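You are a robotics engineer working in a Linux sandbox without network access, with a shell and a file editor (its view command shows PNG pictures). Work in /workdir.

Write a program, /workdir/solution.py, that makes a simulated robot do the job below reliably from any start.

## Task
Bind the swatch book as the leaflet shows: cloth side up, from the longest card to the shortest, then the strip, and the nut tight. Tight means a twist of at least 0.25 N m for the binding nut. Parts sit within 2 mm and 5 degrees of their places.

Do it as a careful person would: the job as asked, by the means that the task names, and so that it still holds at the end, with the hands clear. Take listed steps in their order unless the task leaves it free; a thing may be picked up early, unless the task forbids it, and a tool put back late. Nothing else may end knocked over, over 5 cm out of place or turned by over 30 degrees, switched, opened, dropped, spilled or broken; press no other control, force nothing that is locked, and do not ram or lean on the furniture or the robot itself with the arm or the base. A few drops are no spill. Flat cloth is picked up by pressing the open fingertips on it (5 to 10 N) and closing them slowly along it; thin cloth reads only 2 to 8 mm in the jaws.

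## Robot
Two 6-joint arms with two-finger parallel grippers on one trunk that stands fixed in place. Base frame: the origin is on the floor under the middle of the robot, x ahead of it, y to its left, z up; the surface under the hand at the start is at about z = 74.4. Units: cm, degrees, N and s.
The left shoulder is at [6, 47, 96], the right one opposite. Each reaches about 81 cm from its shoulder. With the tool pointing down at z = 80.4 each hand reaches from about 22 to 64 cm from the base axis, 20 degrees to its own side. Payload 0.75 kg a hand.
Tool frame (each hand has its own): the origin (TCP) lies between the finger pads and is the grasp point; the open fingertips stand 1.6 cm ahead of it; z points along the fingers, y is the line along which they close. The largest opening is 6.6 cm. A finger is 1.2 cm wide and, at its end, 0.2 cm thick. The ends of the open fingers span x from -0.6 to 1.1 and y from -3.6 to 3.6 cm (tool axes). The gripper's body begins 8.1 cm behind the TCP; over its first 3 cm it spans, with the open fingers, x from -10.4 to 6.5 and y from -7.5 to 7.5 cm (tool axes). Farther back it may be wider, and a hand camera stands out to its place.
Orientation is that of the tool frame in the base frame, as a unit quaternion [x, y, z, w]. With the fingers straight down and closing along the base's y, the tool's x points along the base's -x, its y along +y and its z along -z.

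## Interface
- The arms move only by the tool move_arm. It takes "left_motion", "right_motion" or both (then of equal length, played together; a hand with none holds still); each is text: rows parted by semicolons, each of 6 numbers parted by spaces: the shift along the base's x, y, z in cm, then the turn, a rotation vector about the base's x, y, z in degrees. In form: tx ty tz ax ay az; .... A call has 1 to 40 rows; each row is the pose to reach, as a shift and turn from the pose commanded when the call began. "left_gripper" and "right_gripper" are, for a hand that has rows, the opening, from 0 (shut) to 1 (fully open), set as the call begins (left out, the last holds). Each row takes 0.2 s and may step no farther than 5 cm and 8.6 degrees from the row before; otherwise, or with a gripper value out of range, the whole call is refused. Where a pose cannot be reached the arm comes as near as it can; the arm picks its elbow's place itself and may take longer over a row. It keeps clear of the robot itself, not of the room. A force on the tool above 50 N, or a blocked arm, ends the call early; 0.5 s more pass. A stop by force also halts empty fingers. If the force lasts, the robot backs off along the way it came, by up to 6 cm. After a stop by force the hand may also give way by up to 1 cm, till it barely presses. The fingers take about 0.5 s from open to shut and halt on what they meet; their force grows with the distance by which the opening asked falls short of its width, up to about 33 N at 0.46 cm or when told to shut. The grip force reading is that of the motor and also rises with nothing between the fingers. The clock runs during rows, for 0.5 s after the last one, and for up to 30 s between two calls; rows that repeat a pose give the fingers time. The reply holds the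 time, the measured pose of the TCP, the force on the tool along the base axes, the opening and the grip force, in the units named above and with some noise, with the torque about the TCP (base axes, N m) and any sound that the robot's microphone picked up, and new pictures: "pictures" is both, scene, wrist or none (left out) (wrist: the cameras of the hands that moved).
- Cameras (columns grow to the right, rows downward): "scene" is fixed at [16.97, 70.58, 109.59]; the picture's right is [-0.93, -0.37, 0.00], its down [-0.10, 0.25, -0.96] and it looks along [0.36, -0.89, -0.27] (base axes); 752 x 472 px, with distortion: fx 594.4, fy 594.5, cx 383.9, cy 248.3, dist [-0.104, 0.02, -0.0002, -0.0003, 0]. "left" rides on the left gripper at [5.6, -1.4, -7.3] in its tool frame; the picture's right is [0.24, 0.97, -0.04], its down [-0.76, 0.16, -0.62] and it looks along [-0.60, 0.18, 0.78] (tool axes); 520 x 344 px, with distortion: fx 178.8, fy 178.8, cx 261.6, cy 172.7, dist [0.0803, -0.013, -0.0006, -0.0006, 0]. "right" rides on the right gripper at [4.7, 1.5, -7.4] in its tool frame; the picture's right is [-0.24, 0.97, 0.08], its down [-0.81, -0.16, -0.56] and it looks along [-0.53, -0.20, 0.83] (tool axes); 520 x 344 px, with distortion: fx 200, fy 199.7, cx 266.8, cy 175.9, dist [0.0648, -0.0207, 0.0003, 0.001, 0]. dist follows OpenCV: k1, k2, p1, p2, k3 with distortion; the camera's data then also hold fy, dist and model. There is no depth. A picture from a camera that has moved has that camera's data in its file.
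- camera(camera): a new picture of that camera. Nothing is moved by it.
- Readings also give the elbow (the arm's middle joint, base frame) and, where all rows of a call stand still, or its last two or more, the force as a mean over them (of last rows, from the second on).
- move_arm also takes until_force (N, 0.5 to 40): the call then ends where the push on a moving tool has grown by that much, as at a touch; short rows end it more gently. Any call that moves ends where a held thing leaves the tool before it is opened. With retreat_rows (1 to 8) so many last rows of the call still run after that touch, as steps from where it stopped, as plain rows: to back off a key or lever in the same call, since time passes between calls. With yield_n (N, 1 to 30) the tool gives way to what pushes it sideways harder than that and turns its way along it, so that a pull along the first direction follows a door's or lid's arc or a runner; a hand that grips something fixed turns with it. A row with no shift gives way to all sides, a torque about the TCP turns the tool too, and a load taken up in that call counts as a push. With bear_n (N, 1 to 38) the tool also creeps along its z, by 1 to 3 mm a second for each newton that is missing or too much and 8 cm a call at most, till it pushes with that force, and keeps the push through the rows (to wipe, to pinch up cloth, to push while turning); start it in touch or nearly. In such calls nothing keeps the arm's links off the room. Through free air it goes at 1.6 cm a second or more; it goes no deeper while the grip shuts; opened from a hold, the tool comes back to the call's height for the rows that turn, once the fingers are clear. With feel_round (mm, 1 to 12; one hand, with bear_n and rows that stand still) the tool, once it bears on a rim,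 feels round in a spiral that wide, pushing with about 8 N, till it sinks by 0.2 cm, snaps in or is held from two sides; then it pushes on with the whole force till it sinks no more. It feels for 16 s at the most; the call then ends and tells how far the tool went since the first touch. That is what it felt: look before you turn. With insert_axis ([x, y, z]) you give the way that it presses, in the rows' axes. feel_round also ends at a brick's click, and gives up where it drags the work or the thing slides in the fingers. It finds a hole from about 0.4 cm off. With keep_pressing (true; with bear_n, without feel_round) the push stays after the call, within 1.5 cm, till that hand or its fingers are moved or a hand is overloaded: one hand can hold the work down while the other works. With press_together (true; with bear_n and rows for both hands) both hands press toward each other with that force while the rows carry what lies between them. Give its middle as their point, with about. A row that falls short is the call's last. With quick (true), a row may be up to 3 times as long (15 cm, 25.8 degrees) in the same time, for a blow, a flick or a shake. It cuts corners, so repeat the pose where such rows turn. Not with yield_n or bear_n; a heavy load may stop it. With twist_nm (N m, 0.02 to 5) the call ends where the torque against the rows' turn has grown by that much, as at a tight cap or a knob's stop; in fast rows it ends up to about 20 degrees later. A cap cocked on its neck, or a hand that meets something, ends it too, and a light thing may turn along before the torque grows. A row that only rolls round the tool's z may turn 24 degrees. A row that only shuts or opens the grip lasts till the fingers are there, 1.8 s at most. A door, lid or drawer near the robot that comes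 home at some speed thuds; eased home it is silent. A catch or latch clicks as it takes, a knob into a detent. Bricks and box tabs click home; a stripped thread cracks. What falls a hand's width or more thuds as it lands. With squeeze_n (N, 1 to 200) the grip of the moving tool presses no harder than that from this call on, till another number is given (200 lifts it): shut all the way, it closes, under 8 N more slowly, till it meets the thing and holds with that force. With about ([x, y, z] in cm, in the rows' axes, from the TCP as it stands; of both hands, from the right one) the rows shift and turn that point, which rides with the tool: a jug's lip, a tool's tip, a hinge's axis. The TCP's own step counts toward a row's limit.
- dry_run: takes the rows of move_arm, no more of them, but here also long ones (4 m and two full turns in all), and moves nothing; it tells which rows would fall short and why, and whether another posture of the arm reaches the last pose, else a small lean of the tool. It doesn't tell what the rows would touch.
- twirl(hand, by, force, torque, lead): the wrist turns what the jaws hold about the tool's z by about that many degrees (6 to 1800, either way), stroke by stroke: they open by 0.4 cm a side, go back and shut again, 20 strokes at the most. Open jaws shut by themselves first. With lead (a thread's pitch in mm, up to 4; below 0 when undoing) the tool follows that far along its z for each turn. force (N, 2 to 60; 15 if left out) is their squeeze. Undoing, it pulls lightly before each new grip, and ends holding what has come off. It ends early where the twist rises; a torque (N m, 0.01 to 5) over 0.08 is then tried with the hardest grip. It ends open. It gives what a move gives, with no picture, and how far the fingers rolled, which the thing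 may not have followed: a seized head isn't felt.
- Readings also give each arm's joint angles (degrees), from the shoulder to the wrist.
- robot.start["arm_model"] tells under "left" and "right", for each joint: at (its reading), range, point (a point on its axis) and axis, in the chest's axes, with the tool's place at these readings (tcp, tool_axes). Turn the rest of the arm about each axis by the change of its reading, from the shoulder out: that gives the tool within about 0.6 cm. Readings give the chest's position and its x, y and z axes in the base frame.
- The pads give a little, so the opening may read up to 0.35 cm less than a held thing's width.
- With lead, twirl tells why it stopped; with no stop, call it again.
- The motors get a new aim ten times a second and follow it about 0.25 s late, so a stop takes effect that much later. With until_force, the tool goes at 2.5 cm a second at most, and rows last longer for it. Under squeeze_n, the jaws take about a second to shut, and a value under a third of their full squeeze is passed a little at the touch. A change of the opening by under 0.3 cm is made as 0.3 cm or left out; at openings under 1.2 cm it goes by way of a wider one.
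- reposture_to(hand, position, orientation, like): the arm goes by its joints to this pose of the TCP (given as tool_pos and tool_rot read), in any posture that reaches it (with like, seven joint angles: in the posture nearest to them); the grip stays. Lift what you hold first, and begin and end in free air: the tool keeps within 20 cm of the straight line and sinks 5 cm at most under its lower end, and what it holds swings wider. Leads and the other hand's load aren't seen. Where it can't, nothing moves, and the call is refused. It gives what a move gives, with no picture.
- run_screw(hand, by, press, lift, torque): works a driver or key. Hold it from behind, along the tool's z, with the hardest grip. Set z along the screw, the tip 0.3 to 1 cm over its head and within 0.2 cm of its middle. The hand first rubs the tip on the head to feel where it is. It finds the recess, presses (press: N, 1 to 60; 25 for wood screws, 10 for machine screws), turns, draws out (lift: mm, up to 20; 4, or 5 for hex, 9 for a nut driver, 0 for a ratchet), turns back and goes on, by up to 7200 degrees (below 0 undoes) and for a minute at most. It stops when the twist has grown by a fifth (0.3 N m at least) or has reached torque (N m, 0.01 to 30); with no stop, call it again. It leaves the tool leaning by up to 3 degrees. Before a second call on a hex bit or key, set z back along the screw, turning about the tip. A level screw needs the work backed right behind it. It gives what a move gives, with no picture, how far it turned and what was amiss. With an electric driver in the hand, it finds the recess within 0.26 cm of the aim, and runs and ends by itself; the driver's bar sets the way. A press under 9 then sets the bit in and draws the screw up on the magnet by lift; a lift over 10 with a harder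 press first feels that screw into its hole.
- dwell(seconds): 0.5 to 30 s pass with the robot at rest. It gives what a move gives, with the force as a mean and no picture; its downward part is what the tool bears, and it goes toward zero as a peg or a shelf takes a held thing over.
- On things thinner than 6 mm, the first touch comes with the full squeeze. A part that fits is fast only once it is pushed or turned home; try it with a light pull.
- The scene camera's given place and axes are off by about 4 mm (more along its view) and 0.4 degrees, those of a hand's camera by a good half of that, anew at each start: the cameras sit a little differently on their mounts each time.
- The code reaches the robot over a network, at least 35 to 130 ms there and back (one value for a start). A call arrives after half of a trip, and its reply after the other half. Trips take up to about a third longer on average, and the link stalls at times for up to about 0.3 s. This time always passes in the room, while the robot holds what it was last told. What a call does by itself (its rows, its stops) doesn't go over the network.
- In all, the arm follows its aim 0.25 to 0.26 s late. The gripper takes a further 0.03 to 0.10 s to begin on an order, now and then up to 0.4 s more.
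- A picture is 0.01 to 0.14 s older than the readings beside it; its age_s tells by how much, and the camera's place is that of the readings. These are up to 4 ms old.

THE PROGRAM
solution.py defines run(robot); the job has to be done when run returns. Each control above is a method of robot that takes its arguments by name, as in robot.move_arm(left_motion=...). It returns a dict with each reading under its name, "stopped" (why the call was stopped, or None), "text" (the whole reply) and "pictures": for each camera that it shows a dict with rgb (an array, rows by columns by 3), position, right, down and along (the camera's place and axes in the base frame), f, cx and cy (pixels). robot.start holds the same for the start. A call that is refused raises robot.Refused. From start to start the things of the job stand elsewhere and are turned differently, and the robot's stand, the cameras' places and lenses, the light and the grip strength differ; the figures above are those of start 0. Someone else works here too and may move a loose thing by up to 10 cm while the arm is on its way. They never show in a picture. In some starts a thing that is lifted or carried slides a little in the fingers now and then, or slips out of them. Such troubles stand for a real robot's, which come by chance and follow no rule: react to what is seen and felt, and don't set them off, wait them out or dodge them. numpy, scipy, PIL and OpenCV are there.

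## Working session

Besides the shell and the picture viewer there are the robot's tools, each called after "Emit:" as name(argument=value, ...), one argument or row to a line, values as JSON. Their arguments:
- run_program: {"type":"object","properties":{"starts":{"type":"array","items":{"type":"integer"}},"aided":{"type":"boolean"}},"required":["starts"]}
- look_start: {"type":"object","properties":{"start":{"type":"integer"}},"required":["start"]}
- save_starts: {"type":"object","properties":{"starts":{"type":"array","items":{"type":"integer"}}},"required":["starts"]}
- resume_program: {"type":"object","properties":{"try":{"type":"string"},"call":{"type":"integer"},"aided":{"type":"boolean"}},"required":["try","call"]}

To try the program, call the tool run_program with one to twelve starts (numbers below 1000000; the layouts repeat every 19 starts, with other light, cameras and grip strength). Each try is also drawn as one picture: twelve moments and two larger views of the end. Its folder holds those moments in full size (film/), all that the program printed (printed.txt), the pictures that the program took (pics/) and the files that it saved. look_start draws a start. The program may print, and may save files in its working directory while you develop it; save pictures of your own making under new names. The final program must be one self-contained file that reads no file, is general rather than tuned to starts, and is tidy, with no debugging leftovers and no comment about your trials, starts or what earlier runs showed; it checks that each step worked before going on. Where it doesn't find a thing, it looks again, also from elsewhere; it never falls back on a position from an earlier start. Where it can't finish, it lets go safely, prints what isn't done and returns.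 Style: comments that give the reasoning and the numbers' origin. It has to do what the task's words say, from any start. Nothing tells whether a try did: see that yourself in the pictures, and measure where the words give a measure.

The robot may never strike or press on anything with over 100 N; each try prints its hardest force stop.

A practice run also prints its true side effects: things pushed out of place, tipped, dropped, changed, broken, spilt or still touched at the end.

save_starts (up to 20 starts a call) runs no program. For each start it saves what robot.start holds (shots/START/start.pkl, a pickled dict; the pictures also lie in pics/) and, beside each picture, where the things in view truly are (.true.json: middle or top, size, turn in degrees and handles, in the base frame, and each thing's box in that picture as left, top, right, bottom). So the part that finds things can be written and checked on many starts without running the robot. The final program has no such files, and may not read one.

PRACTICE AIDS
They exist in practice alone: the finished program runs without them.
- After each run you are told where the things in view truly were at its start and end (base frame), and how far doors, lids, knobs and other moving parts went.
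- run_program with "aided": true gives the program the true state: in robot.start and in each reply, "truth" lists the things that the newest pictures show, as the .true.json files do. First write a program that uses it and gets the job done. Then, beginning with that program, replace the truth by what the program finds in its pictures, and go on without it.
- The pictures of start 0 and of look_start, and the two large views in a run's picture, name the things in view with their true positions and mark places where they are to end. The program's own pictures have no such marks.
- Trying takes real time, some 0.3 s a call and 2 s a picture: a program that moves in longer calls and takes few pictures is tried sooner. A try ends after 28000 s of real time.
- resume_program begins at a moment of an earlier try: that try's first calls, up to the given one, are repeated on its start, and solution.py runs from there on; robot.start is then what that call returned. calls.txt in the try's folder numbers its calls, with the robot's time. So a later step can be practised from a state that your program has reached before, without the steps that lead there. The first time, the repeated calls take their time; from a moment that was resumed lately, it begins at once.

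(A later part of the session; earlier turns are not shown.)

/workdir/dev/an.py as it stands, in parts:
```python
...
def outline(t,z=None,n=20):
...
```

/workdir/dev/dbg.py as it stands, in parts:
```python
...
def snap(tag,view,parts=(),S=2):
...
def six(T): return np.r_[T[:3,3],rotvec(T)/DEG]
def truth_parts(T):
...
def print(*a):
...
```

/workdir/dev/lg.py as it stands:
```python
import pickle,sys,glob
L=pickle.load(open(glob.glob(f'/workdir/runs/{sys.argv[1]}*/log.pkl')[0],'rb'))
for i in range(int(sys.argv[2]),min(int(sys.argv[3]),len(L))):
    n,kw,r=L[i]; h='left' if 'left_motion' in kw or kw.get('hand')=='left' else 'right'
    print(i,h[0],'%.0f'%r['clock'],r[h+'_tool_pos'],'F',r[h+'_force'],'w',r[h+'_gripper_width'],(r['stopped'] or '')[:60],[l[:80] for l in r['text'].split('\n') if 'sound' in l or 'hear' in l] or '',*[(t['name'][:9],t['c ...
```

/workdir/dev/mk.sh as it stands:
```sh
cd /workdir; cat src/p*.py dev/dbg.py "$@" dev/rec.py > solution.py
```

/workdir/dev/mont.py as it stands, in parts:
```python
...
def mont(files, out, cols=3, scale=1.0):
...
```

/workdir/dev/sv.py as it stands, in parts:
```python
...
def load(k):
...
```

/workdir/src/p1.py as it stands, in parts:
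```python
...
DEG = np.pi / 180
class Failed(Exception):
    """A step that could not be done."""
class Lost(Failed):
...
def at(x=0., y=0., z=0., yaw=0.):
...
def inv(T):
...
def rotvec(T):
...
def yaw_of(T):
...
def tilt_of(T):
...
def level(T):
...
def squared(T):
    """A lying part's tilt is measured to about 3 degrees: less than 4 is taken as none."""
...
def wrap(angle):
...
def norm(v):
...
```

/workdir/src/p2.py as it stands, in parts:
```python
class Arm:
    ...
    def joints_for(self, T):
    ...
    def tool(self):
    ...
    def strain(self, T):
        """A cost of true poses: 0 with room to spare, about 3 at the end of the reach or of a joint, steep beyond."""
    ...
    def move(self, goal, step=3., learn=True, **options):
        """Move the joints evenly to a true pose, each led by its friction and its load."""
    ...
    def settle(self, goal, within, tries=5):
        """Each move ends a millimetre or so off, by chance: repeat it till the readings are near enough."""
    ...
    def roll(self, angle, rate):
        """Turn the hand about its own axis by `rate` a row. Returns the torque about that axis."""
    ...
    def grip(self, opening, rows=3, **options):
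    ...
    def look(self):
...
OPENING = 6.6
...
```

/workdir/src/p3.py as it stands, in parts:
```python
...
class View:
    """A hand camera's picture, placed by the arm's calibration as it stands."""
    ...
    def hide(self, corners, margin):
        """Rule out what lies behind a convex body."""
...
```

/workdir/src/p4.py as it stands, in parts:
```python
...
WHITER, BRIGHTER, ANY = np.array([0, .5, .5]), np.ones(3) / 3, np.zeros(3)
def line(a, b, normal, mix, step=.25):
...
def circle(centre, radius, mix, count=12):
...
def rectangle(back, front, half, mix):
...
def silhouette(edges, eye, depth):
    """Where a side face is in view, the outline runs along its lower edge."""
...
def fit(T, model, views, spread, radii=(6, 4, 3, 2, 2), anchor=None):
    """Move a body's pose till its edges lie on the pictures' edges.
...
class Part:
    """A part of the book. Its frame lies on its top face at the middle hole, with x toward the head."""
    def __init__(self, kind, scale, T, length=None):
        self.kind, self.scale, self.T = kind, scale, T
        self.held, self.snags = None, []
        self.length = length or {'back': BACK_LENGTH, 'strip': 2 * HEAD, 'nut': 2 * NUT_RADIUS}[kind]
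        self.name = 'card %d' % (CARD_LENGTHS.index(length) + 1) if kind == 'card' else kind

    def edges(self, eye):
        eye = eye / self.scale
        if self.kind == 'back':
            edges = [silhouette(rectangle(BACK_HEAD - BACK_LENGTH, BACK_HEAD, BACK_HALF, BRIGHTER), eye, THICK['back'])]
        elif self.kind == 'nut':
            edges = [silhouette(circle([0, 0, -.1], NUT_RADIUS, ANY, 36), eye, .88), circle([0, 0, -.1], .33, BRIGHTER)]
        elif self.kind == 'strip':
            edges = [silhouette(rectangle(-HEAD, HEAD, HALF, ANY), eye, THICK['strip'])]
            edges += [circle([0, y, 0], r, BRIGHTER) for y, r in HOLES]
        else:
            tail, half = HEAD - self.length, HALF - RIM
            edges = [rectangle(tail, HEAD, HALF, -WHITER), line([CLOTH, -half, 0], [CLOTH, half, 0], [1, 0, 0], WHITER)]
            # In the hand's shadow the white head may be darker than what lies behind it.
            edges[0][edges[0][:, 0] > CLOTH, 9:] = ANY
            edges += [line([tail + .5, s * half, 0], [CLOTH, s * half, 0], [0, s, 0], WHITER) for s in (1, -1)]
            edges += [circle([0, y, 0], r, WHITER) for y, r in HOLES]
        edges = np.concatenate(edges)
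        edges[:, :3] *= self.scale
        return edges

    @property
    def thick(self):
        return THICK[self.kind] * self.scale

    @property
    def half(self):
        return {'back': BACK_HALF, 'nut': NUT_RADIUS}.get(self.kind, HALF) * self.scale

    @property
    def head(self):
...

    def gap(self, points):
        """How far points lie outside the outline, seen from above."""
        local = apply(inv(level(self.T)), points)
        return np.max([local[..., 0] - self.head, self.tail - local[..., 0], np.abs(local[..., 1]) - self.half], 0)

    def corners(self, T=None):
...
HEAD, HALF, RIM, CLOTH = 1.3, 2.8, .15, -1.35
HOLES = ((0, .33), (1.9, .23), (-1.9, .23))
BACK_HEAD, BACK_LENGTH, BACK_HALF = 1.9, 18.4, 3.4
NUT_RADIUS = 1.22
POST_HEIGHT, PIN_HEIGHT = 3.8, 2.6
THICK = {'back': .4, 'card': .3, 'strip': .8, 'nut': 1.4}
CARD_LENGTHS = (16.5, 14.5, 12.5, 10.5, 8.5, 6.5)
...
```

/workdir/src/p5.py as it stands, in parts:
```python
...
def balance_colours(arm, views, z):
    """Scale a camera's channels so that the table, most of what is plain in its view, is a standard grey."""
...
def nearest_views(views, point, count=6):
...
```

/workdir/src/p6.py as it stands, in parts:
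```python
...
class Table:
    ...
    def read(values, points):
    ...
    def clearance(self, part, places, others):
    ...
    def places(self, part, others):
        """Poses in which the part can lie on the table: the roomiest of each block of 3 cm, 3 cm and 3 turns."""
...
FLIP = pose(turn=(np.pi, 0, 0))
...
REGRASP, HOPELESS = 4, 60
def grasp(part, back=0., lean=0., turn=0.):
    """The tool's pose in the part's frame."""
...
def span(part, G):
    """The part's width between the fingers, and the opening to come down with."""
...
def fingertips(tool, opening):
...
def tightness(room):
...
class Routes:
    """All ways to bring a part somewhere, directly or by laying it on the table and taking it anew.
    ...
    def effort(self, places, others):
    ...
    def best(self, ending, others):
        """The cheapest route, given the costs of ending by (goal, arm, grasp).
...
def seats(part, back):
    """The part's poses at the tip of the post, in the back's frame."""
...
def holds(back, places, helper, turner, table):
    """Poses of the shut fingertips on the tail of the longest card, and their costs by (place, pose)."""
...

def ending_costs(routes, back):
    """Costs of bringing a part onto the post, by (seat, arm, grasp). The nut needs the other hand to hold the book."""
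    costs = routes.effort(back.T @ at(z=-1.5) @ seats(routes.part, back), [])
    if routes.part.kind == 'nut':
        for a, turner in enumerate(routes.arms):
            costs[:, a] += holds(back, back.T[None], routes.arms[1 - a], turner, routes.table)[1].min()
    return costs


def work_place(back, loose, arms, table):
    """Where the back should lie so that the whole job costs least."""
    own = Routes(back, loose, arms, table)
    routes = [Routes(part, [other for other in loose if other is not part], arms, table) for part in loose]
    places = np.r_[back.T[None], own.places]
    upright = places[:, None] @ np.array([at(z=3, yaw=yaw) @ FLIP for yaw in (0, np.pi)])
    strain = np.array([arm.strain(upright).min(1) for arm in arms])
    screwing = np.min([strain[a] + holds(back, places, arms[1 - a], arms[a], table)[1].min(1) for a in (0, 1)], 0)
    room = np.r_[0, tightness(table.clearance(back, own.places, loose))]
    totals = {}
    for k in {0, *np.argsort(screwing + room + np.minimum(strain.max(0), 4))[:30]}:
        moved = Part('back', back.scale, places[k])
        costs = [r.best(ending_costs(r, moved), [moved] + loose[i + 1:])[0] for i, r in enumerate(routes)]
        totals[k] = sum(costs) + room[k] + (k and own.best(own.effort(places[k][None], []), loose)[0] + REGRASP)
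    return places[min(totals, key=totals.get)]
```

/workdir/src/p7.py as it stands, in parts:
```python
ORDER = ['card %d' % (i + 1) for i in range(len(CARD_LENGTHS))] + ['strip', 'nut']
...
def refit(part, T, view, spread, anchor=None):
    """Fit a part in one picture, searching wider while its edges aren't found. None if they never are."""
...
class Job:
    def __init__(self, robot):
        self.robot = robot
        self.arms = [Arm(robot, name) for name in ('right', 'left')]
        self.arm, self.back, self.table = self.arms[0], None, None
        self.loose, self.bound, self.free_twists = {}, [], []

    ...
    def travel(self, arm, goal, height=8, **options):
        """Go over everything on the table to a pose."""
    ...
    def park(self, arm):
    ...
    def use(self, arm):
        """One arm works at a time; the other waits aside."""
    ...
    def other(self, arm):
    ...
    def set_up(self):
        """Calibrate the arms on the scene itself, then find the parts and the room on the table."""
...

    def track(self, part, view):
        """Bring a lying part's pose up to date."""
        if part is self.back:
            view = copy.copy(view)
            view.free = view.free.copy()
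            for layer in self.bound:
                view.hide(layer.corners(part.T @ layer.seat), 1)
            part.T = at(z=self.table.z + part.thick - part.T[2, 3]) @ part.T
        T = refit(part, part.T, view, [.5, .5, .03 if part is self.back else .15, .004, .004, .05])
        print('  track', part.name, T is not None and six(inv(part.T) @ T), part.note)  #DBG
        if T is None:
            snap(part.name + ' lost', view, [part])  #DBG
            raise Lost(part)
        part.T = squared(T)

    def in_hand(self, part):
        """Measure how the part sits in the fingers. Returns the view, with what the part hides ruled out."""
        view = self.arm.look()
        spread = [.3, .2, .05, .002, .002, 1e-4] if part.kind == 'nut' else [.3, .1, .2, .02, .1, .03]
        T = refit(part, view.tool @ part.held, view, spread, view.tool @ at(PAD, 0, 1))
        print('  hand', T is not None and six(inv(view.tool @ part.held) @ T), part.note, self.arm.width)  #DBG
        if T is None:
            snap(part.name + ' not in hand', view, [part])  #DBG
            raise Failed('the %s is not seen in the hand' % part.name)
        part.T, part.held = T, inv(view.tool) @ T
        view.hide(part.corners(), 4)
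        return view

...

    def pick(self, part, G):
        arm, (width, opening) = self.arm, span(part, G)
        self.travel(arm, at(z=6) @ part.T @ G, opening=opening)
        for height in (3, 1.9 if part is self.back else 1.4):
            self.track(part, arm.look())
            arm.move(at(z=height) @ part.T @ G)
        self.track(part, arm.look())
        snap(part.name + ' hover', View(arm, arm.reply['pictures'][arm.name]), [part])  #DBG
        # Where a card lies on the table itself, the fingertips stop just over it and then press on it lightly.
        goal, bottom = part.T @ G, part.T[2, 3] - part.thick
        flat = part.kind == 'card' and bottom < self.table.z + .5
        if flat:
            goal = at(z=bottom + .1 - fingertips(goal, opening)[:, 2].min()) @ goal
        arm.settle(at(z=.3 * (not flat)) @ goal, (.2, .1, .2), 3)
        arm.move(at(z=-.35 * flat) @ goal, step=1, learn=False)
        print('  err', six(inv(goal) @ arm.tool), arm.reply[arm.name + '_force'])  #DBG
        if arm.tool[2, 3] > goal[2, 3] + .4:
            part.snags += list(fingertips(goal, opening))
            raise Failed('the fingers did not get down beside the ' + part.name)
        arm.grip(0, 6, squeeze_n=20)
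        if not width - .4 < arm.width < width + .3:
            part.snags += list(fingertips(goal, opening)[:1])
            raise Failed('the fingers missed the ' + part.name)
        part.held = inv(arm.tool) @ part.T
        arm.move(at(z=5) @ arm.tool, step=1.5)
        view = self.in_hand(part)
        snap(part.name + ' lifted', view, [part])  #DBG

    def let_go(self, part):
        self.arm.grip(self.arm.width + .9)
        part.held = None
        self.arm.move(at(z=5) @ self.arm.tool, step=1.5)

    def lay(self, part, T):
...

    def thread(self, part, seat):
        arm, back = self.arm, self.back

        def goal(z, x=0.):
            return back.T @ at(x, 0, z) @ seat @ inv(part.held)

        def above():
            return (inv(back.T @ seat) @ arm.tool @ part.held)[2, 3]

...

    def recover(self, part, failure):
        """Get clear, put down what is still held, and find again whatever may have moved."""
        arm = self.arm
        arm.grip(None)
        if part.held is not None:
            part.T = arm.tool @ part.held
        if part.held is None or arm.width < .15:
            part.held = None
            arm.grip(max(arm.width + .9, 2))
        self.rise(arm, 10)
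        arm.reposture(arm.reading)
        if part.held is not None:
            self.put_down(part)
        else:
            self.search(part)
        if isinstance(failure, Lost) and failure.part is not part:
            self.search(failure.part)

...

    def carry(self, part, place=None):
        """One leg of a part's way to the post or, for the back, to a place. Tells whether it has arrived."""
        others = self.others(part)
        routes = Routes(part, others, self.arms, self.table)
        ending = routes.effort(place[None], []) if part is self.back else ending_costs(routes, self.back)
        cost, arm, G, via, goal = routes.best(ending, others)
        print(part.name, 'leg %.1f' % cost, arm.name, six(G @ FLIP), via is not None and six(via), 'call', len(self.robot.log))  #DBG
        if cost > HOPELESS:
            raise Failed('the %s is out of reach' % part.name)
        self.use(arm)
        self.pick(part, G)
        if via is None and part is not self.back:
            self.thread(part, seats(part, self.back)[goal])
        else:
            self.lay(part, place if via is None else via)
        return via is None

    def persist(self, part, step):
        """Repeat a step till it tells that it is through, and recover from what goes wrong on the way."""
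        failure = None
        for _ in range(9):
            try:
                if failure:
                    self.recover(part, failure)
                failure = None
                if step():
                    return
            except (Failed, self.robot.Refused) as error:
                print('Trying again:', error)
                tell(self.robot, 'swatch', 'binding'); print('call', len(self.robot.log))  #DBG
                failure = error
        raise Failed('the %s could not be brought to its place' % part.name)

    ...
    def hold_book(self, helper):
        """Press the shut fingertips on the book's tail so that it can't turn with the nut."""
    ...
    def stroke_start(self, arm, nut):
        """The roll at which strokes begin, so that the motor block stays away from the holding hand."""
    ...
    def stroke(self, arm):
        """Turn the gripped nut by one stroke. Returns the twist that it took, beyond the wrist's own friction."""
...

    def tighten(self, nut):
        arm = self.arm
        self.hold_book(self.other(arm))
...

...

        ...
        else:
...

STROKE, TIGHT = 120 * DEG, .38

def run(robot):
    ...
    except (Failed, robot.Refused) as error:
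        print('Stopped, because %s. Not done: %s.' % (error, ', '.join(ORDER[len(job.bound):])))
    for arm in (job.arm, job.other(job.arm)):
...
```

```bash
cd /workdir/dev; cat > a22.py <<'E'
from sv import *
R=[]
for k in range(19):
    A,V,T,P=load(k); z=np.median(P[:,2])
    for a in A: balance_colours(a,[v for v in V if v.arm is a],z-2)
    parts={n:Part(*p) for n,p in pickle.load(open('/workdir/v/found_%d.pkl'%k,'rb')).items()}
    tr={t.name:t for t in T.values()}; names=['back']+ORDER
    e=np.array([parts[n].T[2,3]-tr[n].T[2,3] for n in names]); xy=np.array([[1,*tr[n].T[:2,3]] for n in names])
    b=parts['back']; w=np.linalg.lstsq(xy[1:7],e[1:7],rcond=None)[0]
    one=[np.mean([fit(parts[n].T,parts[n].edges,[v],[.5,.5,1,.004,.004,.05,1e-5],(3,2,2))[0][2,3]-parts[n].T[2,3] for v in nearest_views(V,parts[n].T[:3,3],3)]) for n in names]
    R.append(np.r_[e-xy@w,100*(b.scale/tr['back'].scale-1),w[1:]/DEG,one])
R=np.array(R); print(R.mean(0)); print(R.std(0)); print(R[:,[0,9,10,11]].T)
E
python a22.py
```

```text
[ 0.04  0.01  0.   -0.01  0.   -0.    0.01 -0.   -0.02 -0.16  0.1  -0.11 -0.02  0.17  0.13  0.17  0.18  0.15  0.2  -0.1  -0.3 ]
[0.06 0.03 0.03 0.03 0.03 0.03 0.02 0.08 0.08 0.21 0.21 0.23 0.05 0.1  0.07 0.1  0.08 0.08 0.08 0.11 0.29]
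[[ 0.08  0.01 -0.02  0.01 -0.04  0.03  0.08  0.07  0.    0.14 -0.05 -0.04  0.03 -0.02  0.04  0.14  0.03  0.06  0.15]
 [-0.36 -0.09 -0.02 -0.07 -0.3  -0.14  0.   -0.32 -0.14 -0.34  0.21  0.19  0.06 -0.17 -0.12 -0.66 -0.05 -0.32 -0.47]
 [-0.03 -0.19  0.23 -0.06  0.13  0.13  0.36  0.2   0.16  0.2   0.53 -0.02  0.13 -0.27  0.32 -0.13 -0.09  0.4  -0.06]
 [ 0.05  0.33 -0.12 -0.5  -0.43  0.08 -0.02 -0.13 -0.2   0.04 -0.37 -0.01  0.12  0.04 -0.   -0.21 -0.39 -0.47  0.09]]
```

```bash
cd /workdir/dev; cat > a23.py <<'E'
from sv import *
R={}
def variants(p):
    if p.kind=='card':
        for d,g in ((0,0),(.15,0),(.3,0),(0,.03),(.15,.02)):
            def m(eye,d=d,g=g):
                e=p.edges(eye); n=len(rectangle(HEAD-p.length,HEAD,HALF,ANY)); e[:n]=silhouette(e[:n],eye,d); e[:n,:3]+=g*e[:n,6:9]; return e
            yield (d,g),m
    else:
        for g in (0,-.02,-.04):
            def m(eye,g=g):
                e=p.edges(eye); o=norm(e[:,9:])==0; e[o,:3]+=g*e[o,6:9]; return e
            yield g,m
for k in range(19):
    A,V,T,P=load(k); z=np.median(P[:,2])
    for a in A: balance_colours(a,[v for v in V if v.arm is a],z-2)
    parts={n:Part(*p) for n,p in pickle.load(open('/workdir/v/found_%d.pkl'%k,'rb')).items()}
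    for n in ORDER:
        p=parts[n]; vs=nearest_views(V,p.T[:3,3],6)
        for key,m in variants(p):
            T0,g,sh,_=fit(p.T,m,vs,[.5,.5,1,.004,.004,.05,1e-5],(3,2,2))
            for v in vs[:2]:
                T1,_,s,_=fit(T0,m,[v],[.5,.5,1,.1,.1,.05,1e-5],(3,2,2)); R.setdefault((p.kind,key),[]).append([T1[2,3]-T0[2,3],s,sh,T0[2,3]-p.T[2,3],tilt_of(T1)/DEG])
for k,v in R.items(): print(k,np.mean(v,0).round(3),np.std(v,0))
E
python a23.py
```

```text
('card', (0, 0)) [0.14 0.88 0.79 0.   1.02] [0.13 0.12 0.09 0.01 0.59]
('card', (0.15, 0)) [0.09 0.89 0.82 0.01 0.95] [0.13 0.12 0.09 0.01 0.62]
('card', (0.3, 0)) [0.01 0.88 0.82 0.03 1.11] [0.16 0.12 0.09 0.02 0.75]
('card', (0, 0.03)) [ 0.02  0.89  0.81 -0.01  1.09] [0.14 0.12 0.09 0.01 0.68]
('card', (0.15, 0.02)) [0.   0.89 0.83 0.01 1.04] [0.14 0.12 0.09 0.02 0.68]
('strip', 0) [-0.1   0.93  0.91 -0.    1.78] [0.21 0.06 0.04 0.01 1.6 ]
('strip', -0.02) [0.01 0.93 0.91 0.01 1.68] [0.23 0.06 0.04 0.02 1.53]
('strip', -0.04) [0.12 0.93 0.9  0.02 1.64] [0.22 0.05 0.04 0.02 1.43]
('nut', 0) [-0.38  0.91  0.85  0.01  1.88] [0.54 0.09 0.06 0.01 1.21]
('nut', -0.02) [-0.28  0.92  0.86  0.02  1.97] [0.52 0.08 0.06 0.02 1.27]
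('nut', -0.04) [-0.15  0.92  0.85  0.03  1.92] [0.48 0.08 0.05 0.03 1.18]
```

```bash
cd /workdir && python - <<'E'
s=open('src/p4.py').read()
a=s.index("    def edges(self, eye):"); b=s.index("    @property\n    def thick")
s=s[:a]+'''    def outline(self, eye):
        """The edges, but for the holes, as seen from a point of the part's frame."""
        eye = eye / self.scale
        if self.kind == 'back':
            edges = silhouette(rectangle(BACK_HEAD - BACK_LENGTH, BACK_HEAD, BACK_HALF, BRIGHTER), eye, THICK['back'])
        elif self.kind == 'nut':
            edges = silhouette(circle([0, 0, -.1], NUT_RADIUS - GLARE, ANY, 36), eye, .88)
        elif self.kind == 'strip':
            edges = silhouette(rectangle(GLARE - HEAD, HEAD - GLARE, HALF - GLARE, ANY), eye, THICK['strip'])
        else:
            tail, half = HEAD - self.length, HALF - RIM
            edges = silhouette(rectangle(tail - GLARE, HEAD + GLARE, HALF + GLARE, -WHITER), eye, THICK['card'] / 2)
            # In the hand's shadow the white head may be darker than what lies behind it.
            edges[edges[:, 0] > CLOTH, 9:] = ANY
            edges = np.r_[edges, line([CLOTH, -half, 0], [CLOTH, half, 0], [1, 0, 0], WHITER),
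                          line([tail + .5, half, 0], [CLOTH, half, 0], [0, 1, 0], WHITER),
                          line([tail + .5, -half, 0], [CLOTH, -half, 0], [0, -1, 0], WHITER)]
        edges[:, :3] *= self.scale
        return edges

    def edges(self, eye):
        """All edges in view. The back's include those of the layers on it, which hide one another."""
        edges = self.outline(eye)
        for layer in self.layers:
            rays = (eye - edges[:, :3]) / (eye[2] - edges[:, 2:3])
            crossings = [edges[:, :3] + share * (layer.height - edges[:, 2:3]) * rays for share in (0, .5, 1)]
            own = layer.outline(eye - [0, 0, layer.height])
            own[:, 2] += layer.height
            edges = np.r_[edges[layer.gap(crossings, np.eye(4)).min(0) > .1], own]
        for y, radius in {'back': [], 'nut': HOLES[:1]}.get(self.kind, HOLES):
            edges = np.r_[edges, circle([0, y * self.scale, -.1 * (self.kind == 'nut')], radius * self.scale, BRIGHTER)]
        return edges

    @property
    def stack(self):
        return sum(layer.thick for layer in self.layers)

'''+s[b:]
s=s.replace("self.held, self.snags = None, []","self.held, self.snags, self.layers, self.height = None, [], [], None")
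s=s.replace('''    def gap(self, points):''','''    def gap(self, points, T=None):''').replace("inv(level(self.T)), points)","inv(level(self.T if T is None else T)), points)")
s=s.replace("NUT_RADIUS = 1.22\n","NUT_RADIUS = 1.22\nGLARE = .02\n")
open('src/p4.py','w').write(s)

s=open('src/p7.py').read()
a=s.index("    def track(self"); b=s.index("    def in_hand")
s=s[:a]+'''    def track(self, part, view):
        """Bring a lying part's pose up to date. One picture tells little about its height."""
        if part is self.back:
            part.T = at(z=self.table.z + part.thick - part.T[2, 3]) @ part.T
        T = refit(part, part.T, view, [.5, .5, .03, .004, .004, .05])
        print('  track', part.name, T is not None and six(inv(part.T) @ T)[[0, 1, 2, 5]], part.note)  #DBG
        if T is None:
            snap(part.name + ' lost', view, [part])  #DBG
            raise Lost(part)
        part.T = squared(T)

'''+s[b:]
a=s.index("    def pick(self"); b=s.index("    def let_go")
s=s[:a]+'''    def floor(self, part, points):
        """The height of what lies under a part at these points."""
        bottom = part.corners()[:, 2].min()
        tops = [bottom if bottom < self.table.z + .3 else self.table.z]
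        under = [(other, other.T) for other in self.others(part)]
        under += [(layer, self.back.T @ at(z=layer.height)) for layer in self.back.layers]
        return max(tops + [T[2, 3] for other, T in under
                           if other.gap(points, T).min() < .5 and T[2, 3] < part.T[2, 3] - .2])

    def pick(self, part, G):
        arm, (width, opening) = self.arm, span(part, G)
        self.travel(arm, at(z=6) @ part.T @ G, opening=opening)
        for height in (3, 1.9 if part is self.back else 1.4):
            self.track(part, arm.look())
            arm.move(at(z=height) @ part.T @ G)
        self.track(part, arm.look())
        snap(part.name + ' hover', View(arm, arm.reply['pictures'][arm.name]), [part])  #DBG
        # Where a card lies flat on something, the fingertips stop just over that and then press on it lightly.
        goal = part.T @ G
        tips = fingertips(goal, width)
        lack = max(self.floor(part, tips) - tips[:, 2].min() - .15, 0) * (part.kind == 'card')
        goal = at(z=lack) @ goal
        arm.settle(at(z=.35) @ goal, (.2, .1, .2), 3)
        arm.move(goal, step=1, learn=False)
        print('  err', six(inv(goal) @ arm.tool)[:3], arm.reply[arm.name + '_force'], 'lack %.2f' % lack)  #DBG
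        if arm.tool[2, 3] > goal[2, 3] + .45:
            part.snags += list(fingertips(goal, opening))
            raise Failed('the fingers did not get down beside the ' + part.name)
        arm.grip(0, 6, squeeze_n=20)
        if not width - .4 < arm.width < width + .3:
            part.snags += list(fingertips(goal, opening)[:1])
            raise Failed('the fingers missed the ' + part.name)
        part.held = inv(arm.tool) @ part.T

    def lift(self, part):
        self.arm.move(at(z=5) @ self.arm.tool, step=1.5)
        view = self.in_hand(part)
        snap(part.name + ' lifted', view, [part])  #DBG

'''+s[b:]
a=s.index("    def thread(self"); b=s.index("    def recover")
s=s[:a]+'''    def over_post(self, part, seat, z, x=0.):
        """The tool's pose that has the held part's underside z over the tip of the post."""
        return self.back.T @ at(x, 0, z) @ seat @ inv(part.held)

    def above(self, part, seat):
        return (inv(self.back.T @ seat) @ self.arm.tool @ part.held)[2, 3]

    def sight(self, part):
        """Measure the held part and the book in one picture, so that the camera's errors cancel."""
        self.track(self.back, self.in_hand(part))

    def thread(self, part, seat):
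        """Peck at the post till the middle hole takes it. The soft arm bears a miss with under 10 N."""
        arm = self.arm
        self.travel(arm, self.over_post(part, seat, 2.5, -4))
        self.sight(part)
        arm.move(self.over_post(part, seat, .9, -2))
        self.sight(part)
        for _ in range(10):
            arm.move(self.over_post(part, seat, .6), learn=False)
            self.sight(part)
            arm.settle(self.over_post(part, seat, .3), (.07, .07, .2), 4)
            for depth in (-.5, -.9):
                arm.move(self.over_post(part, seat, depth), step=.25, learn=False)
                print('  peck', (inv(self.back.T @ seat) @ arm.tool @ part.held)[:3, 3], arm.reply[arm.name + '_force'])  #DBG
                if not -.5 < self.above(part, seat) < -.1:
                    break
            self.sight(part)
            snap(part.name + ' pecked', View(arm, arm.reply['pictures'][arm.name]), [part, self.back]); compare(self, part)  #DBG
            if self.nut_holds(part) if part.kind == 'nut' else self.above(part, seat) < -.45:
                return
        raise Failed('the %s did not go onto the post' % part.name)

    def nut_holds(self, nut):
        """Pull lightly: a nut that has caught the thread takes the book's head along."""
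        arm, low = self.arm, self.arm.tool
        arm.move(at(z=.8) @ low, step=.3, learn=False)
        view, rise = self.in_hand(nut), arm.tool[2, 3] - low[2, 3]
        T = refit(self.back, at(z=rise / 2) @ self.back.T, view, [.2, .2, 1, .004, .03, .02])
        print('  pull %.2f' % rise, T is not None and six(inv(self.back.T) @ T), self.back.note); compare(self, nut)  #DBG
        if T is None or T[2, 3] - self.back.T[2, 3] < rise / 2:
            return False
        arm.move(at(z=-.1 - rise) @ arm.tool, step=.3, learn=False)
        return True

    def lower(self, part, seat):
        """Slide a part down the post and over the side pins, till the fingertips nearly meet the stack."""
        arm = self.arm
        overhang = max(part.thick, -fingertips(inv(part.held), arm.width)[:, 2].min())
        end = self.back.stack + overhang + .2 - seat[2, 3]
        start = self.above(part, seat)
        for z in np.linspace(start, end, int(max(start - end, 0) / .9) + 2)[1:]:
            for _ in range(4):
                arm.move(self.over_post(part, seat, z), step=.4, learn=False)
                print('  down %.2f %.2f' % (z, self.above(part, seat) - z))  #DBG
                if self.above(part, seat) < z + .4:
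                    break
                # It has come down on the side pins: ease off and line it up again.
                arm.move(self.over_post(part, seat, min(self.above(part, seat) + .3, -.5)), learn=False)
                self.sight(part)

    def on_post(self, part):
        return part is not self.back and norm((part.T - self.back.T)[:2, 3]) < .6

    def seated(self, part):
        """Whether a part is on the post and lies square on the layer under it. The nut is still to be run down."""
        off = inv(self.back.T @ at(z=self.back.stack + part.thick)) @ part.T
        turn = wrap(2 * yaw_of(off)) / 2 if part.kind == 'strip' else yaw_of(off)
        print('  seat', six(off))  #DBG
        return self.on_post(part) and (part.kind == 'nut' or off[2, 3] < .4 and max(tilt_of(off), abs(turn)) < 5 * DEG)

    def inspect(self, part):
        """Measure the book and a part just put on it. Two pictures 5 cm apart give the heights."""
        arm, back = self.arm, self.back
        views = [arm.look()]
        arm.move(at(-2, 4.5 * arm.side, 1) @ arm.tool)
        views.append(arm.look())
        snap(part.name + ' seat', views[0], [part, back])  #DBG
        fits = [fit(at(z=z) @ part.T, part.edges, views, [.3, .3, .5, .1, .1, .1, 1e-5], (8, 5, 3, 2, 2)) for z in (0, .7)]
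        part.T, _, share, _ = max(fits, key=lambda f: f[2])
        print('  inspect %.2f' % share)  #DBG
        if share < .45:
            raise Lost(part)
        for view in views:
            view.hide(part.corners(), 3)
        back.T = level(fit(back.T, back.edges, views, [.3, .3, .1, .004, .004, .05, 1e-5])[0])
        compare(self, part)  #DBG

'''+s[b:]
a=s.index("    def carry(self"); b=s.index("    def persist")
s=s[:a]+'''    def take(self, part, place=None):
        """Plan a part's way to the post or to a place, and pick it up for the first leg of that way.

        Returns where on the table that leg ends, if it does, and else the number of the seat to make for.
        """
        others = self.others(part)
        routes = Routes(part, others, self.arms, self.table)
        ending = ending_costs(routes, self.back) if place is None else routes.effort(place[None], [])
        cost, arm, G, via, goal = routes.best(ending, others)
        print(part.name, 'leg %.1f' % cost, arm.name, six(G @ FLIP), via is not None and six(via), 'call', len(self.robot.log))  #DBG
        if cost > HOPELESS:
            raise Failed('the %s is out of reach' % part.name)
        self.use(arm)
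        self.pick(part, G)
        return via, goal

    def shift_book(self, place):
        """One leg of the back's way to its work place. Tells whether it is there."""
        via, _ = self.take(self.back, place)
        self.lift(self.back)
        self.lay(self.back, place if via is None else via)
        return via is None

    def add(self, part):
        """One leg of a part's way onto the book. Tells whether it is seated."""
        if self.on_post(part) and self.seated(part):
            return True
        via, goal = self.take(part)
        if self.on_post(part):
            seat = min(seats(part, self.back), key=lambda T: norm(rotvec(inv(self.back.T @ T) @ part.T)))
        else:
            self.lift(part)
            if via is not None:
                self.lay(part, via)
                return False
            seat = seats(part, self.back)[goal]
            self.thread(part, seat)
        if part.kind == 'nut':
            part.T = self.arm.tool @ part.held
        else:
            self.lower(part, seat)
            part.T = self.back.T @ at(0, 0, self.back.stack + part.thick, yaw_of(seat))
        self.let_go(part)
        self.inspect(part)
        return self.seated(part)

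'''+s[b:]
a=s.index("    def tighten(self"); b=s.index("STROKE, TIGHT")
s=s[:a]+'''    def run_down(self, arm, nut):
        """Turn the nut clockwise, stroke by stroke, till it is tight."""
        start, (width, opening) = self.stroke_start(arm, nut), span(nut, FLIP)

        def goal():
            T = self.back.T @ at(z=nut.height)
            return T @ grasp(nut, turn=arm.joints_for(T @ grasp(nut))[5] - start)

        home = self.back.stack
        arm.roll(start - arm.q[5], 20 * DEG)
        self.travel(arm, at(z=2.5) @ goal(), opening=opening)
        for _ in range(40):
            self.track(self.back, arm.look())
            compare(self, nut); _ % 8 or snap('stroke', View(arm, arm.reply['pictures'][arm.name]), [self.back])  #DBG
            arm.settle(goal(), (.1, .1, .15), 3)
            arm.grip(0, 5, squeeze_n=200)
            if abs(arm.width - width) > .45:
                raise Failed('the fingers missed the nut')
            twist = self.stroke(arm)
            arm.grip(opening, 2)
            if twist >= TIGHT:
                return
            nut.height = max(nut.height - PITCH * STROKE / (2 * np.pi), home)
            arm.roll(start - arm.q[5], 20 * DEG)
        raise Failed('the nut did not get tight')

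    def tighten(self, nut):
        """Put the nut on and screw it down while the other hand holds the book. Tells whether it is home."""
        if not self.add(nut):
            return False
        back = self.back
        arm = min(self.arms, key=lambda a: screwing_cost(back, back.T[None], a, self.other(a), self.table)[0])
        nut.height = nut.T[2, 3] - back.T[2, 3]
        back.layers.append(nut)
        try:
            self.hold_book(self.other(arm))
            self.arm = arm
            self.run_down(arm, nut)
        finally:
            back.layers.pop()
            nut.T = back.T @ at(z=nut.height)
            arm.grip(span(nut, FLIP)[1])
            self.park(arm)
            self.use(arm)
        self.travel(arm, at(z=5) @ nut.T @ grasp(nut), opening=OPENING)
        self.inspect(nut)
        print('  nut over strip %.2f' % (nut.T[2, 3] - nut.thick - back.T[2, 3] - back.stack))  #DBG
        return self.on_post(nut) and nut.T[2, 3] - nut.thick < back.T[2, 3] + back.stack + .35

    def run(self):
        self.set_up()
        place = work_place(self.back, self.others(self.back), self.arms, self.table)
        if not np.allclose(place, self.back.T):
            self.persist(self.back, lambda _: self.shift_book(place))
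        for name in ORDER:
            part = self.loose[name]
            self.persist(part, self.tighten if name == 'nut' else self.add)
            part.height = self.back.stack + part.thick
            self.back.layers.append(self.loose.pop(name))
            self.undone.remove(name)


PITCH = .1
'''+s[b:]
s=s.replace("                if step():","                if step(part):")
s=s.replace("self.loose, self.bound, self.free_twists = {}, [], []","self.loose, self.undone, self.free_twists = {}, list(ORDER), []").replace("ORDER[len(job.bound):]","job.undone")
open('src/p7.py','w').write(s)

s=open('src/p6.py').read()
s=s.replace('''def ending_costs(''','''def upright_strain(arm, places):
    return arm.strain(places[:, None] @ np.array([at(z=3, yaw=yaw) @ FLIP for yaw in (0, np.pi)])).min(1)


def screwing_cost(back, places, turner, helper, table):
    return upright_strain(turner, places) + holds(back, places, helper, turner, table)[1].min(1)


def ending_costs(''')
a=s.index("def ending_costs("); b=s.index("def work_place")
s=s[:a]+'''def ending_costs(routes, back):
    """Costs of bringing a part onto the post, by (seat, arm, grasp)."""
    return routes.effort(back.T @ at(z=-1.5) @ seats(routes.part, back), [])


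'''+s[b:]
a=s.index("    upright = places[:, None]"); 
s=s[:a]+'''    either = np.max([upright_strain(arm, places) for arm in arms], 0)
    fixed = (np.minimum(screwing_cost(back, places, *arms, table), screwing_cost(back, places, *arms[::-1], table))
             + np.r_[0, tightness(table.clearance(back, own.places, loose))])
    totals = {}
    for k in {0, *np.argsort(fixed + np.minimum(either, 4))[:30]}:
        moved = Part('back', back.scale, places[k])
        costs = [r.best(ending_costs(r, moved), [moved] + loose[i + 1:])[0] for i, r in enumerate(routes)]
        totals[k] = sum(costs) + fixed[k] + (k and own.best(own.effort(places[k][None], []), loose)[0] + REGRASP)
    return places[min(totals, key=totals.get)]
'''
open('src/p6.py','w').write(s)
s=open('dev/dbg.py').read()
s+='''
def compare(job,part):
    T={t['name']:t for n,kw,r in job.robot.log for t in r.get('truth',[])}
    if not T: return
    P={p.name:p for p in truth_parts(list(T.values())).values()}
    print('   true',(inv(P['back'].T)@P[part.name].T)[:3,3],'seen',(inv(job.back.T)@part.T)[:3,3],'book',(job.back.T-P['back'].T)[:3,3])
'''
open('dev/dbg.py','w').write(s)
E
sh dev/mk.sh
```

```text
(no output)
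```

Emit:
run_program(
  starts=[0],
  aided=true,
)

```text
start 0: the program ran to its end; ended at 1354 s after 985 calls; force stops 0; side effects: none; picture: runs/025_start0/film.png
truly, at the start (base frame, cm): swatch book back middle [48.1, -1.4, 76.6], turned -94.0 degrees; green satin swatch middle [55.0, -11.3, 76.3], turned -87.0 degrees; cream cotton swatch middle [43.7, 16.6, 76.3], turned 85.0 degrees; red satin swatch middle [57.8, -19.5, 76.3], turned 102.0 degrees; grey wool swatch middle [43.6, -19.8, 76.3], turned -87.0 degrees; purple lining swatch middle [58.8, 16.5, 76.3], turned -73.0 degrees; black crepe swatch middle [41.1, -11.3, 76.3], turned 97.0 degrees; binding strip middle [55.3, 7.7, 76.5], turned -88.0 degrees; binding nut middle [45.9, -27.9, 75.1], turned -15.0 degrees; card rest middle [50.6, -15.6, 75.3], turned -87.0 degrees; card rest middle [50.0, 11.9, 75.3], turned -88.0 degrees; orange tray middle [56.3, -37.5, 75.7], turned -29.0 degrees
truly, at the end (base frame, cm): swatch book back middle [43.1, -1.8, 76.6], turned 84.0 degrees; green satin swatch middle [42.7, -1.8, 75.1], turned 84.0 degrees; cream cotton swatch middle [41.8, -1.7, 75.4], turned 84.0 degrees; red satin swatch middle [40.8, -1.5, 75.7], turned 84.0 degrees; grey wool swatch middle [39.7, -1.4, 76.0], turned 84.0 degrees; purple lining swatch middle [38.7, -1.2, 76.3], turned 84.0 degrees; black crepe swatch middle [37.7, -1.1, 76.6], turned 84.0 degrees; binding strip middle [35.7, -0.9, 77.2], turned -96.0 degrees; binding nut middle [39.9, -28.1, 75.1], turned -5.0 degrees; jar lid middle [52.8, 33.7, 75.6], turned -106.0 degrees; puffer bulb middle [53.6, 43.9, 77.4], turned -92.0 degrees; card rest middle [50.6, -15.6, 75.3],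 turned -87.0 degrees; orange tray middle [56.3, -37.5, 75.7], turned -29.0 degrees; card rest middle [50.0, 11.9, 75.3], turned -88.0 degrees
VERDICT  nut OFF  ['the nut is not seen in the hand', 'the nut did not go onto the post', 'the nut did not go onto the post', 'the nut did not go onto the post', 'the nut is not seen in the hand'] ['Stopped, because the nut could not be brought to its place. Not done: nut.']
```

```bash
cd /workdir && grep -v truth runs/025_start0/log.txt | awk '/nut leg/{exit} /leg|peck|true|seat|err/' | cut -c1-100 | head -60;  grep -v truth runs/025_start0/log.txt | awk '/nut leg/{p=1} p' | cut -c1-110 | head -64; ls runs/025_start0/*.jpg | wc -l
```

```text
back leg 7.5 right [ -0.32 -0.55 3.56 14.65 -25.37 58.76] [ 44. -39. 74.65 0. 0. 90. ] call 43
 err [-0.05 -0.13 0.05] [-1.1, -1.5, 3.4] lack 0.00
back leg 0.0 right [-0.3 0. 3.79 -0. 0. 0. ] False call 71
 err [ 0.03 0. -0.21] [2.2, 1.4, 3.3] lack 0.00
card 1 leg 5.1 right [-12.6 0. 0.9 -0. 0. 0. ] [ 43. -36. 74.54 0. 0. 96. ] call 95
 err [ 0. 0.01 -0. ] [-0.4, -0.9, 1.7] lack 0.00
card 1 leg 0.0 right [-0.6 0. 0.9 -0. 0. 0. ] False call 126
 err [-0.07 -0.07 -0.12] [-7.6, -3.9, 7.2] lack 0.25
 peck [-0.02 -0.02 -0.5 ] [0.4, 1.5, 3.4]
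 true [-0.06 -0.09 3.71] seen [-0.03 0. 3.72] book [ 0.02 -0.11 -0.19]
 true [0.04 0.05 0.41] seen [0.05 0.06 0.41] book [ 0.01 -0.09 -0.13]
 seat [ 0.05 0.06 0.1 -0.35 -0.61 -0.38]
card 2 leg 0.0 left [-0.6 0. 0.9 -0. 0. 0. ] False call 163
 err [0.02 0.03 0.03] [-5.3, 5.4, 3.4] lack 0.00
 peck [ 0.11 -0.04 -0.47] [0.4, 1.0, 3.3]
 peck [-0.03 0.06 -0.85] [-9.3, 13.8, 2.2]
 true [-0.09 0.06 3.41] seen [-0.08 0.05 3.37] book [-0.07 0.01 -0.19]
 true [-0.09 0.06 0.71] seen [-0.07 0.04 0.72] book [-0.06 0.03 -0.07]
 seat [-0.07 0.04 0.1 0.22 -0.76 0.02]
card 3 leg 0.0 right [-0.6 0. 0.9 -0. 0. 0. ] False call 202
 err [-0.26 0.09 -0.34] [1.8, 2.6, 3.9] lack 0.00
 peck [ 0.08 0.12 -0.72] [-2.9, -2.7, 2.9]
 true [-0.03 0.19 3.31] seen [0.06 0.07 3.46] book [-0.01 -0.19 -0.19]
 true [-0.11 -0.06 1.01] seen [-0.07 -0.05 1.02] book [-0.01 -0.08 -0.17]
 seat [-0.07 -0.05 0.09 -0.34 0.11 0.21]
card 4 leg 0.0 right [-0.6 0. 0.9 -0. 0. 0. ] False call 240
 err [-0.08 -0. 0.14] [-2.6, -1.0, 2.9] lack 0.00
 peck [ 0.01 -0.04 -0.45] [-4.2, -5.6, 2.7]
 peck [ 0.04 -0.02 -0.87] [0.2, 0.7, 2.4]
 true [-0.04 -0.04 3.21] seen [ 0.01 -0.01 3.35] book [ 0.01 -0.09 -0.2 ]
 true [0.06 0.03 1.31] seen [0.04 0.08 1.32] book [ 0.03 -0.06 -0.15]
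 seat [ 0.04 0.08 0.09 -0.85 -0.58 -0.06]
card 5 leg 4.6 left [-5.51 0. 0.86 -0. -6. -0. ] [57. 26. 74.54 0. 0. 6. ] call 279
 err [-0.15 -0.24 0.25] [-8.7, 6.0, 2.9] lack 0.00
card 5 leg 0.0 left [-0.6 0. 0.9 -0. 0. 0. ] False call 305
 err [-0.01 0.08 -0.18] [-7.3, 4.0, 3.8] lack 0.25
 peck [-0.19 0.15 0.08] [-7.5, 10.3, 6.8]
 true [-0.05 -0.06 3.71] seen [ 0.03 -0.1 3.76] book [-0. 0.02 -0.18]
 true [-0.06 -0.04 1.61] seen [ 0.01 -0.06 1.66] book [-0.02 -0.06 -0.13]
 seat [ 0.01 -0.06 0.11 0.47 -0.96 0.01]
card 6 leg 0.0 right [-0.6 0. 0.9 -0. 0. 0. ] False call 341
 err [-0.04 0.03 0.05] [0.0, 0.9, 4.0] lack 0.00
 peck [ 0.14 0.07 -0.8 ] [-2.7, -5.2, 2.6]
 true [-0. 0.08 3.31] seen [0.15 0.01 3.4 ] book [ 0.04 -0.13 -0.19]
 true [-0.08 -0.13 1.91] seen [-0.05 -0.04 2.02] book [ 0.05 -0.07 -0.17]
 seat [-0.05 -0.04 0.16 -0.3 -1.2 0.11]
strip leg 0.9 left [ -0.73 0. 0.87 -0. -18. -0. ] False call 378
 err [-0.16 -0.15 0.23] [-6.1, 5.5, 3.3] lack 0.00
 peck [-0.02 0.05 -0.71] [-0.8, 2.7, 2.2]
 true [ 0.01 -0.11 3.87] seen [ 0.06 -0.1 4.04] book [-0.17 0.05 -0.16]
 true [-0.09 -0.02 2.77] seen [-0.02 0.01 2.86] book [-0.13 0.07 0.01]
 seat [ -0.02 0.01 0.17 1.18 0.66 -179.83]
nut leg 0.0 right [-0.15 0. 0.48 -0. 0. 0. ] False call 415
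 track nut [-0.12 -0.01 0. 0. ] 0.85 41 /1
 track nut [-0.06 -0.02 0. -0. ] 0.77 36 /3
 track nut [-0.03 0. 0. -0. ] 0.75 36 /3
 err [ 0.23 -0.12 -0.22] [-1.8, 0.4, 3.5] lack 0.00
 hand [0.03 0.04 0. 0. 0. 0. ] 0.60 19 /3 2.45
 hand [ 0.27 -0.07 -0. 0. -0. -0. ] 0.73 23 /3 2.42
 track back [-0.16 0.11 0.01 0.52] 0.74 198 /3
 hand [ 0.02 -0. 0. 0. 0. 0. ] 0.67 21 /3 2.42
 track back [-0.04 0.05 0.01 -0.19] 0.73 179 /3
 hand [ 0.13 -0.06 -0.01 -0. -0. -0. ] 0.54 17 /3 2.42
 track back [-0.21 -0.05 0. 0.17] 0.45 103 /3
 peck [-0.05 0.05 -0.39] [1.1, 1.4, 3.7]
 peck [-0.1 -0.03 -0.41] [2.8, 1.7, 9.1]
 hand [-0.01 -0.01 -0.01 -0. -0. -0. ] 0.48 15 /3 2.42
 track back [ 0.05 -0.04 0. -0. ] 0.46 104 /3
 true [-1.51 0.03 4.28] seen [-0.16 -0.03 4.94] book [ 1.03 -0.14 -0.09]
 hand [-0.12 0.04 0. 0. 0. 0. ] 0.62 19 /3 2.42
 pull 0.77 [ 0.05 0.03 0.14 0.04 -3.1 -0.89] 0.58 134 /3
 true [-1.52 0.13 4.98] seen [-0.3 0.03 5.72] book [ 1.03 -0.24 -0.19]
 hand [-0.31 0.15 0. 0. -0. 0. ] 0.56 17 /3 2.42
 track back [-0.03 0.02 0.01 -0.03] 0.47 108 /3
 peck [-0.03 0.08 -0.46] [-4.4, -6.1, 4.7]
 peck [-0.25 -0.08 -0.57] [6.6, 5.5, 8.0]
 hand [-0.15 0.03 -0. 0. -0. -0. ] 0.49 15 /3 2.42
 track back [-0.14 -0.02 -0. -0.08] 0.54 121 /3
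 true [-1.8 -0.1 4.18] seen [-0.27 -0.04 4.8 ] book [ 1.79 -0.25 -0.1 ]
 hand False 0.41 12 /3 2.42
Trying again: the nut is not seen in the hand
call 465
 hand [ 0.51 -0.13 -0. -0. 0. 0. ] 0.55 17 /3 2.42
 track nut [-0.25 0.11 0. -0. ] 0.85 40 /1
nut leg 0.0 right [-0.15 0. 0.48 -0. 0. 0. ] False call 477
 track nut [-0. 0.02 -0. 0. ] 0.81 38 /3
 track nut [-0.05 -0. -0. 0. ] 0.66 31 /3
 track nut [-0.02 -0.02 0. -0. ] 0.71 33 /3
 err [ 0.09 0.03 -0.11] [-0.6, 0.5, 2.8] lack 0.00
 hand [ 0.02 -0.03 0.01 0. 0. -0. ] 0.84 26 /1 2.45
 hand [-0. -0.01 0.01 0. 0. 0. ] 0.86 27 /1 2.45
 track back [-0.07 -0.06 -0.01 -0.03] 0.54 145 /3
 hand [ 0.02 -0.02 0.01 0. 0. -0. ] 0.82 26 /1 2.45
 track back [0.05 0.04 0. 0.12] 0.49 120 /3
 hand [0.01 0.01 0.01 0. 0. 0. ] 0.82 26 /1 2.45
 track back [ 0.05 0.04 -0. 0.05] 0.57 130 /3
 peck [-0.16 0.02 -0.29] [-10.7, -12.0, 1.6]
 peck [-0.06 0.1 -0.79] [0.9, 1.2, 2.6]
 hand [-0. -0.01 0.01 0. 0. 0. ] 0.82 26 /1 2.45
 track back [-0.03 -0.01 -0. -0.08] 0.55 121 /3
 true [-1.82 0.1 4.48] seen [-0.03 0.1 4.58] book [ 1.78 -0.27 -0.2 ]
 hand [0.02 0. 0.01 0. 0. 0. ] 0.90 28 /1 2.45
 pull 0.96 [-0.1 -0.01 -0.01 0. -0.78 -0.21] 0.57 130 /3
 true [-1.82 0.1 5.38] seen [0.03 0.1 5.55] book [ 1.78 -0.27 -0.2 ]
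 hand [ 0. -0. 0.01 0. 0. 0. ] 0.92 29 /1 2.45
 track back [-0.01 0. -0.01 -0.1 ] 0.56 130 /3
 peck [-0.01 0.14 -0.63] [0.2, -0.5, 2.7]
 hand [-0. -0. 0.01 0. 0. 0. ] 0.89 28 /1 2.45
 track back [-0.02 -0.02 -0. 0.01] 0.56 124 /3
 true [-1.82 0.1 4.58] seen [0. 0.14 4.73] book [ 1.8 -0.25 -0.2 ]
 hand [ 0.01 -0. 0.01 0. 0. 0. ] 0.82 26 /1 2.45
 pull 0.79 [-0.04 -0.01 -0.03 0.01 -0.82 -0.12] 0.58 132 /3
 true [-1.92 0.09 5.38] seen [-0. 0.09 5.53] book [ 1.8 -0.25 -0.2 ]
 hand [ 0. -0. 0.01 0. 0. 0. ] 0.87 27 /1 2.45
 track back [ 0.01 -0.02 -0.01 0.1 ] 0.55 131 /3
 peck [-0.14 -0.08 -0.4 ] [-7.7, -12.0, 1.5]
92
```

```bash
cd /workdir/dev; python - <<'E'
import cv2,glob
from mont import mont
ims=[]
for n in range(40,52):
    im=cv2.imread('/workdir/runs/025_start0/d%03d.jpg'%n)[...,::-1]; c=im[110:560,330:830].copy(); c[-36:,:330]=im[-36:,:330]; ims.append(c)
mont(ims[:9],'/workdir/v/a.png',3)
E
python lg.py 025 420 465 'binding nut' book | grep binding | cut -c1-170
```

```text
423 r 618 [45.89, -28.16, 82.43] F [1.3, 1.9, 4.2] w 3.81   ('swatch bo', [44.5, -2.0, 76.6], 84.0, 0) ('binding n', [45.9, -27.9, 75.1], -15.0, 0)
425 r 621 [45.74, -28.1, 79.38] F [1.8, 0.3, 3.5] w 3.81   ('swatch bo', [44.5, -2.0, 76.6], 84.0, 0) ('binding n', [45.9, -27.9, 75.1], -15.0, 0)
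427 r 622 [45.77, -28.07, 77.65] F [0.9, 0.9, 3.2] w 3.81   ('swatch bo', [44.5, -2.0, 76.6], 84.0, 0) ('binding n', [45.9, -27.9, 75.1], -15.0, 0)
432 r 629 [45.68, -28.1, 81.31] F [0.7, 1.1, -6.0] w 2.45   ('swatch bo', [44.5, -2.0, 76.6], 84.0, 0) ('binding n', [45.8, -27.8, 79.9], -15.0, 0)
440 r 642 [41.2, -1.76, 84.34] F [10.0, 11.4, -0.7] w 2.42   ('swatch bo', [44.5, -2.0, 76.6], 84.0, 0) ('binding n', [40.9, -1.3, 82.0], 159.0, 0)
442 r 644 [39.3, -1.73, 81.68] F [11.9, 14.4, -3.2] w 2.42   ('swatch bo', [44.5, -2.0, 76.6], 84.0, 0) ('binding n', [39.0, -1.3, 79.3], 159.0, 1)
444 r 646 [37.75, -1.74, 81.63] F [9.2, 11.5, -3.3] w 2.42   ('swatch bo', [43.8, -1.9, 76.6], 84.0, 0) ('binding n', [37.5, -1.3, 79.3], 159.0, 0)
451 r 654 [38.05, -1.77, 80.64] F [1.9, 2.0, 7.8] w 2.42   ('swatch bo', [43.7, -1.9, 76.5], 84.0, 0) ('binding n', [37.7, -1.3, 78.3], 159.0, 1)
453 r 657 [38.06, -1.79, 81.41] F [3.4, 4.3, -5.2] w 2.42   ('swatch bo', [43.7, -1.8, 76.6], 84.0, 0) ('binding n', [37.7, -1.3, 79.1], 159.0, 2)
455 r 658 [37.8, -1.86, 81.39] F [12.8, 15.8, -3.7] w 2.42   ('swatch bo', [43.7, -1.8, 76.6], 84.0, 0) ('binding n', [37.5, -1.4, 79.1], 159.0, 2)
462 r 666 [37.77, -1.52, 80.47] F [5.4, 5.9, 6.9] w 2.42   ('swatch bo', [43.1, -1.8, 76.5], 84.0, 0) ('binding n', [37.4, -1.1, 78.2], 159.0, 11)
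464 r 669 [37.72, -1.58, 81.02] F [0.5, -0.4, -6.2] w 2.42   ('swatch bo', [43.1, -1.8, 76.6], 84.0, 0) ('binding n', [37.3, -1.1, 78.8], 159.0, 11)
```

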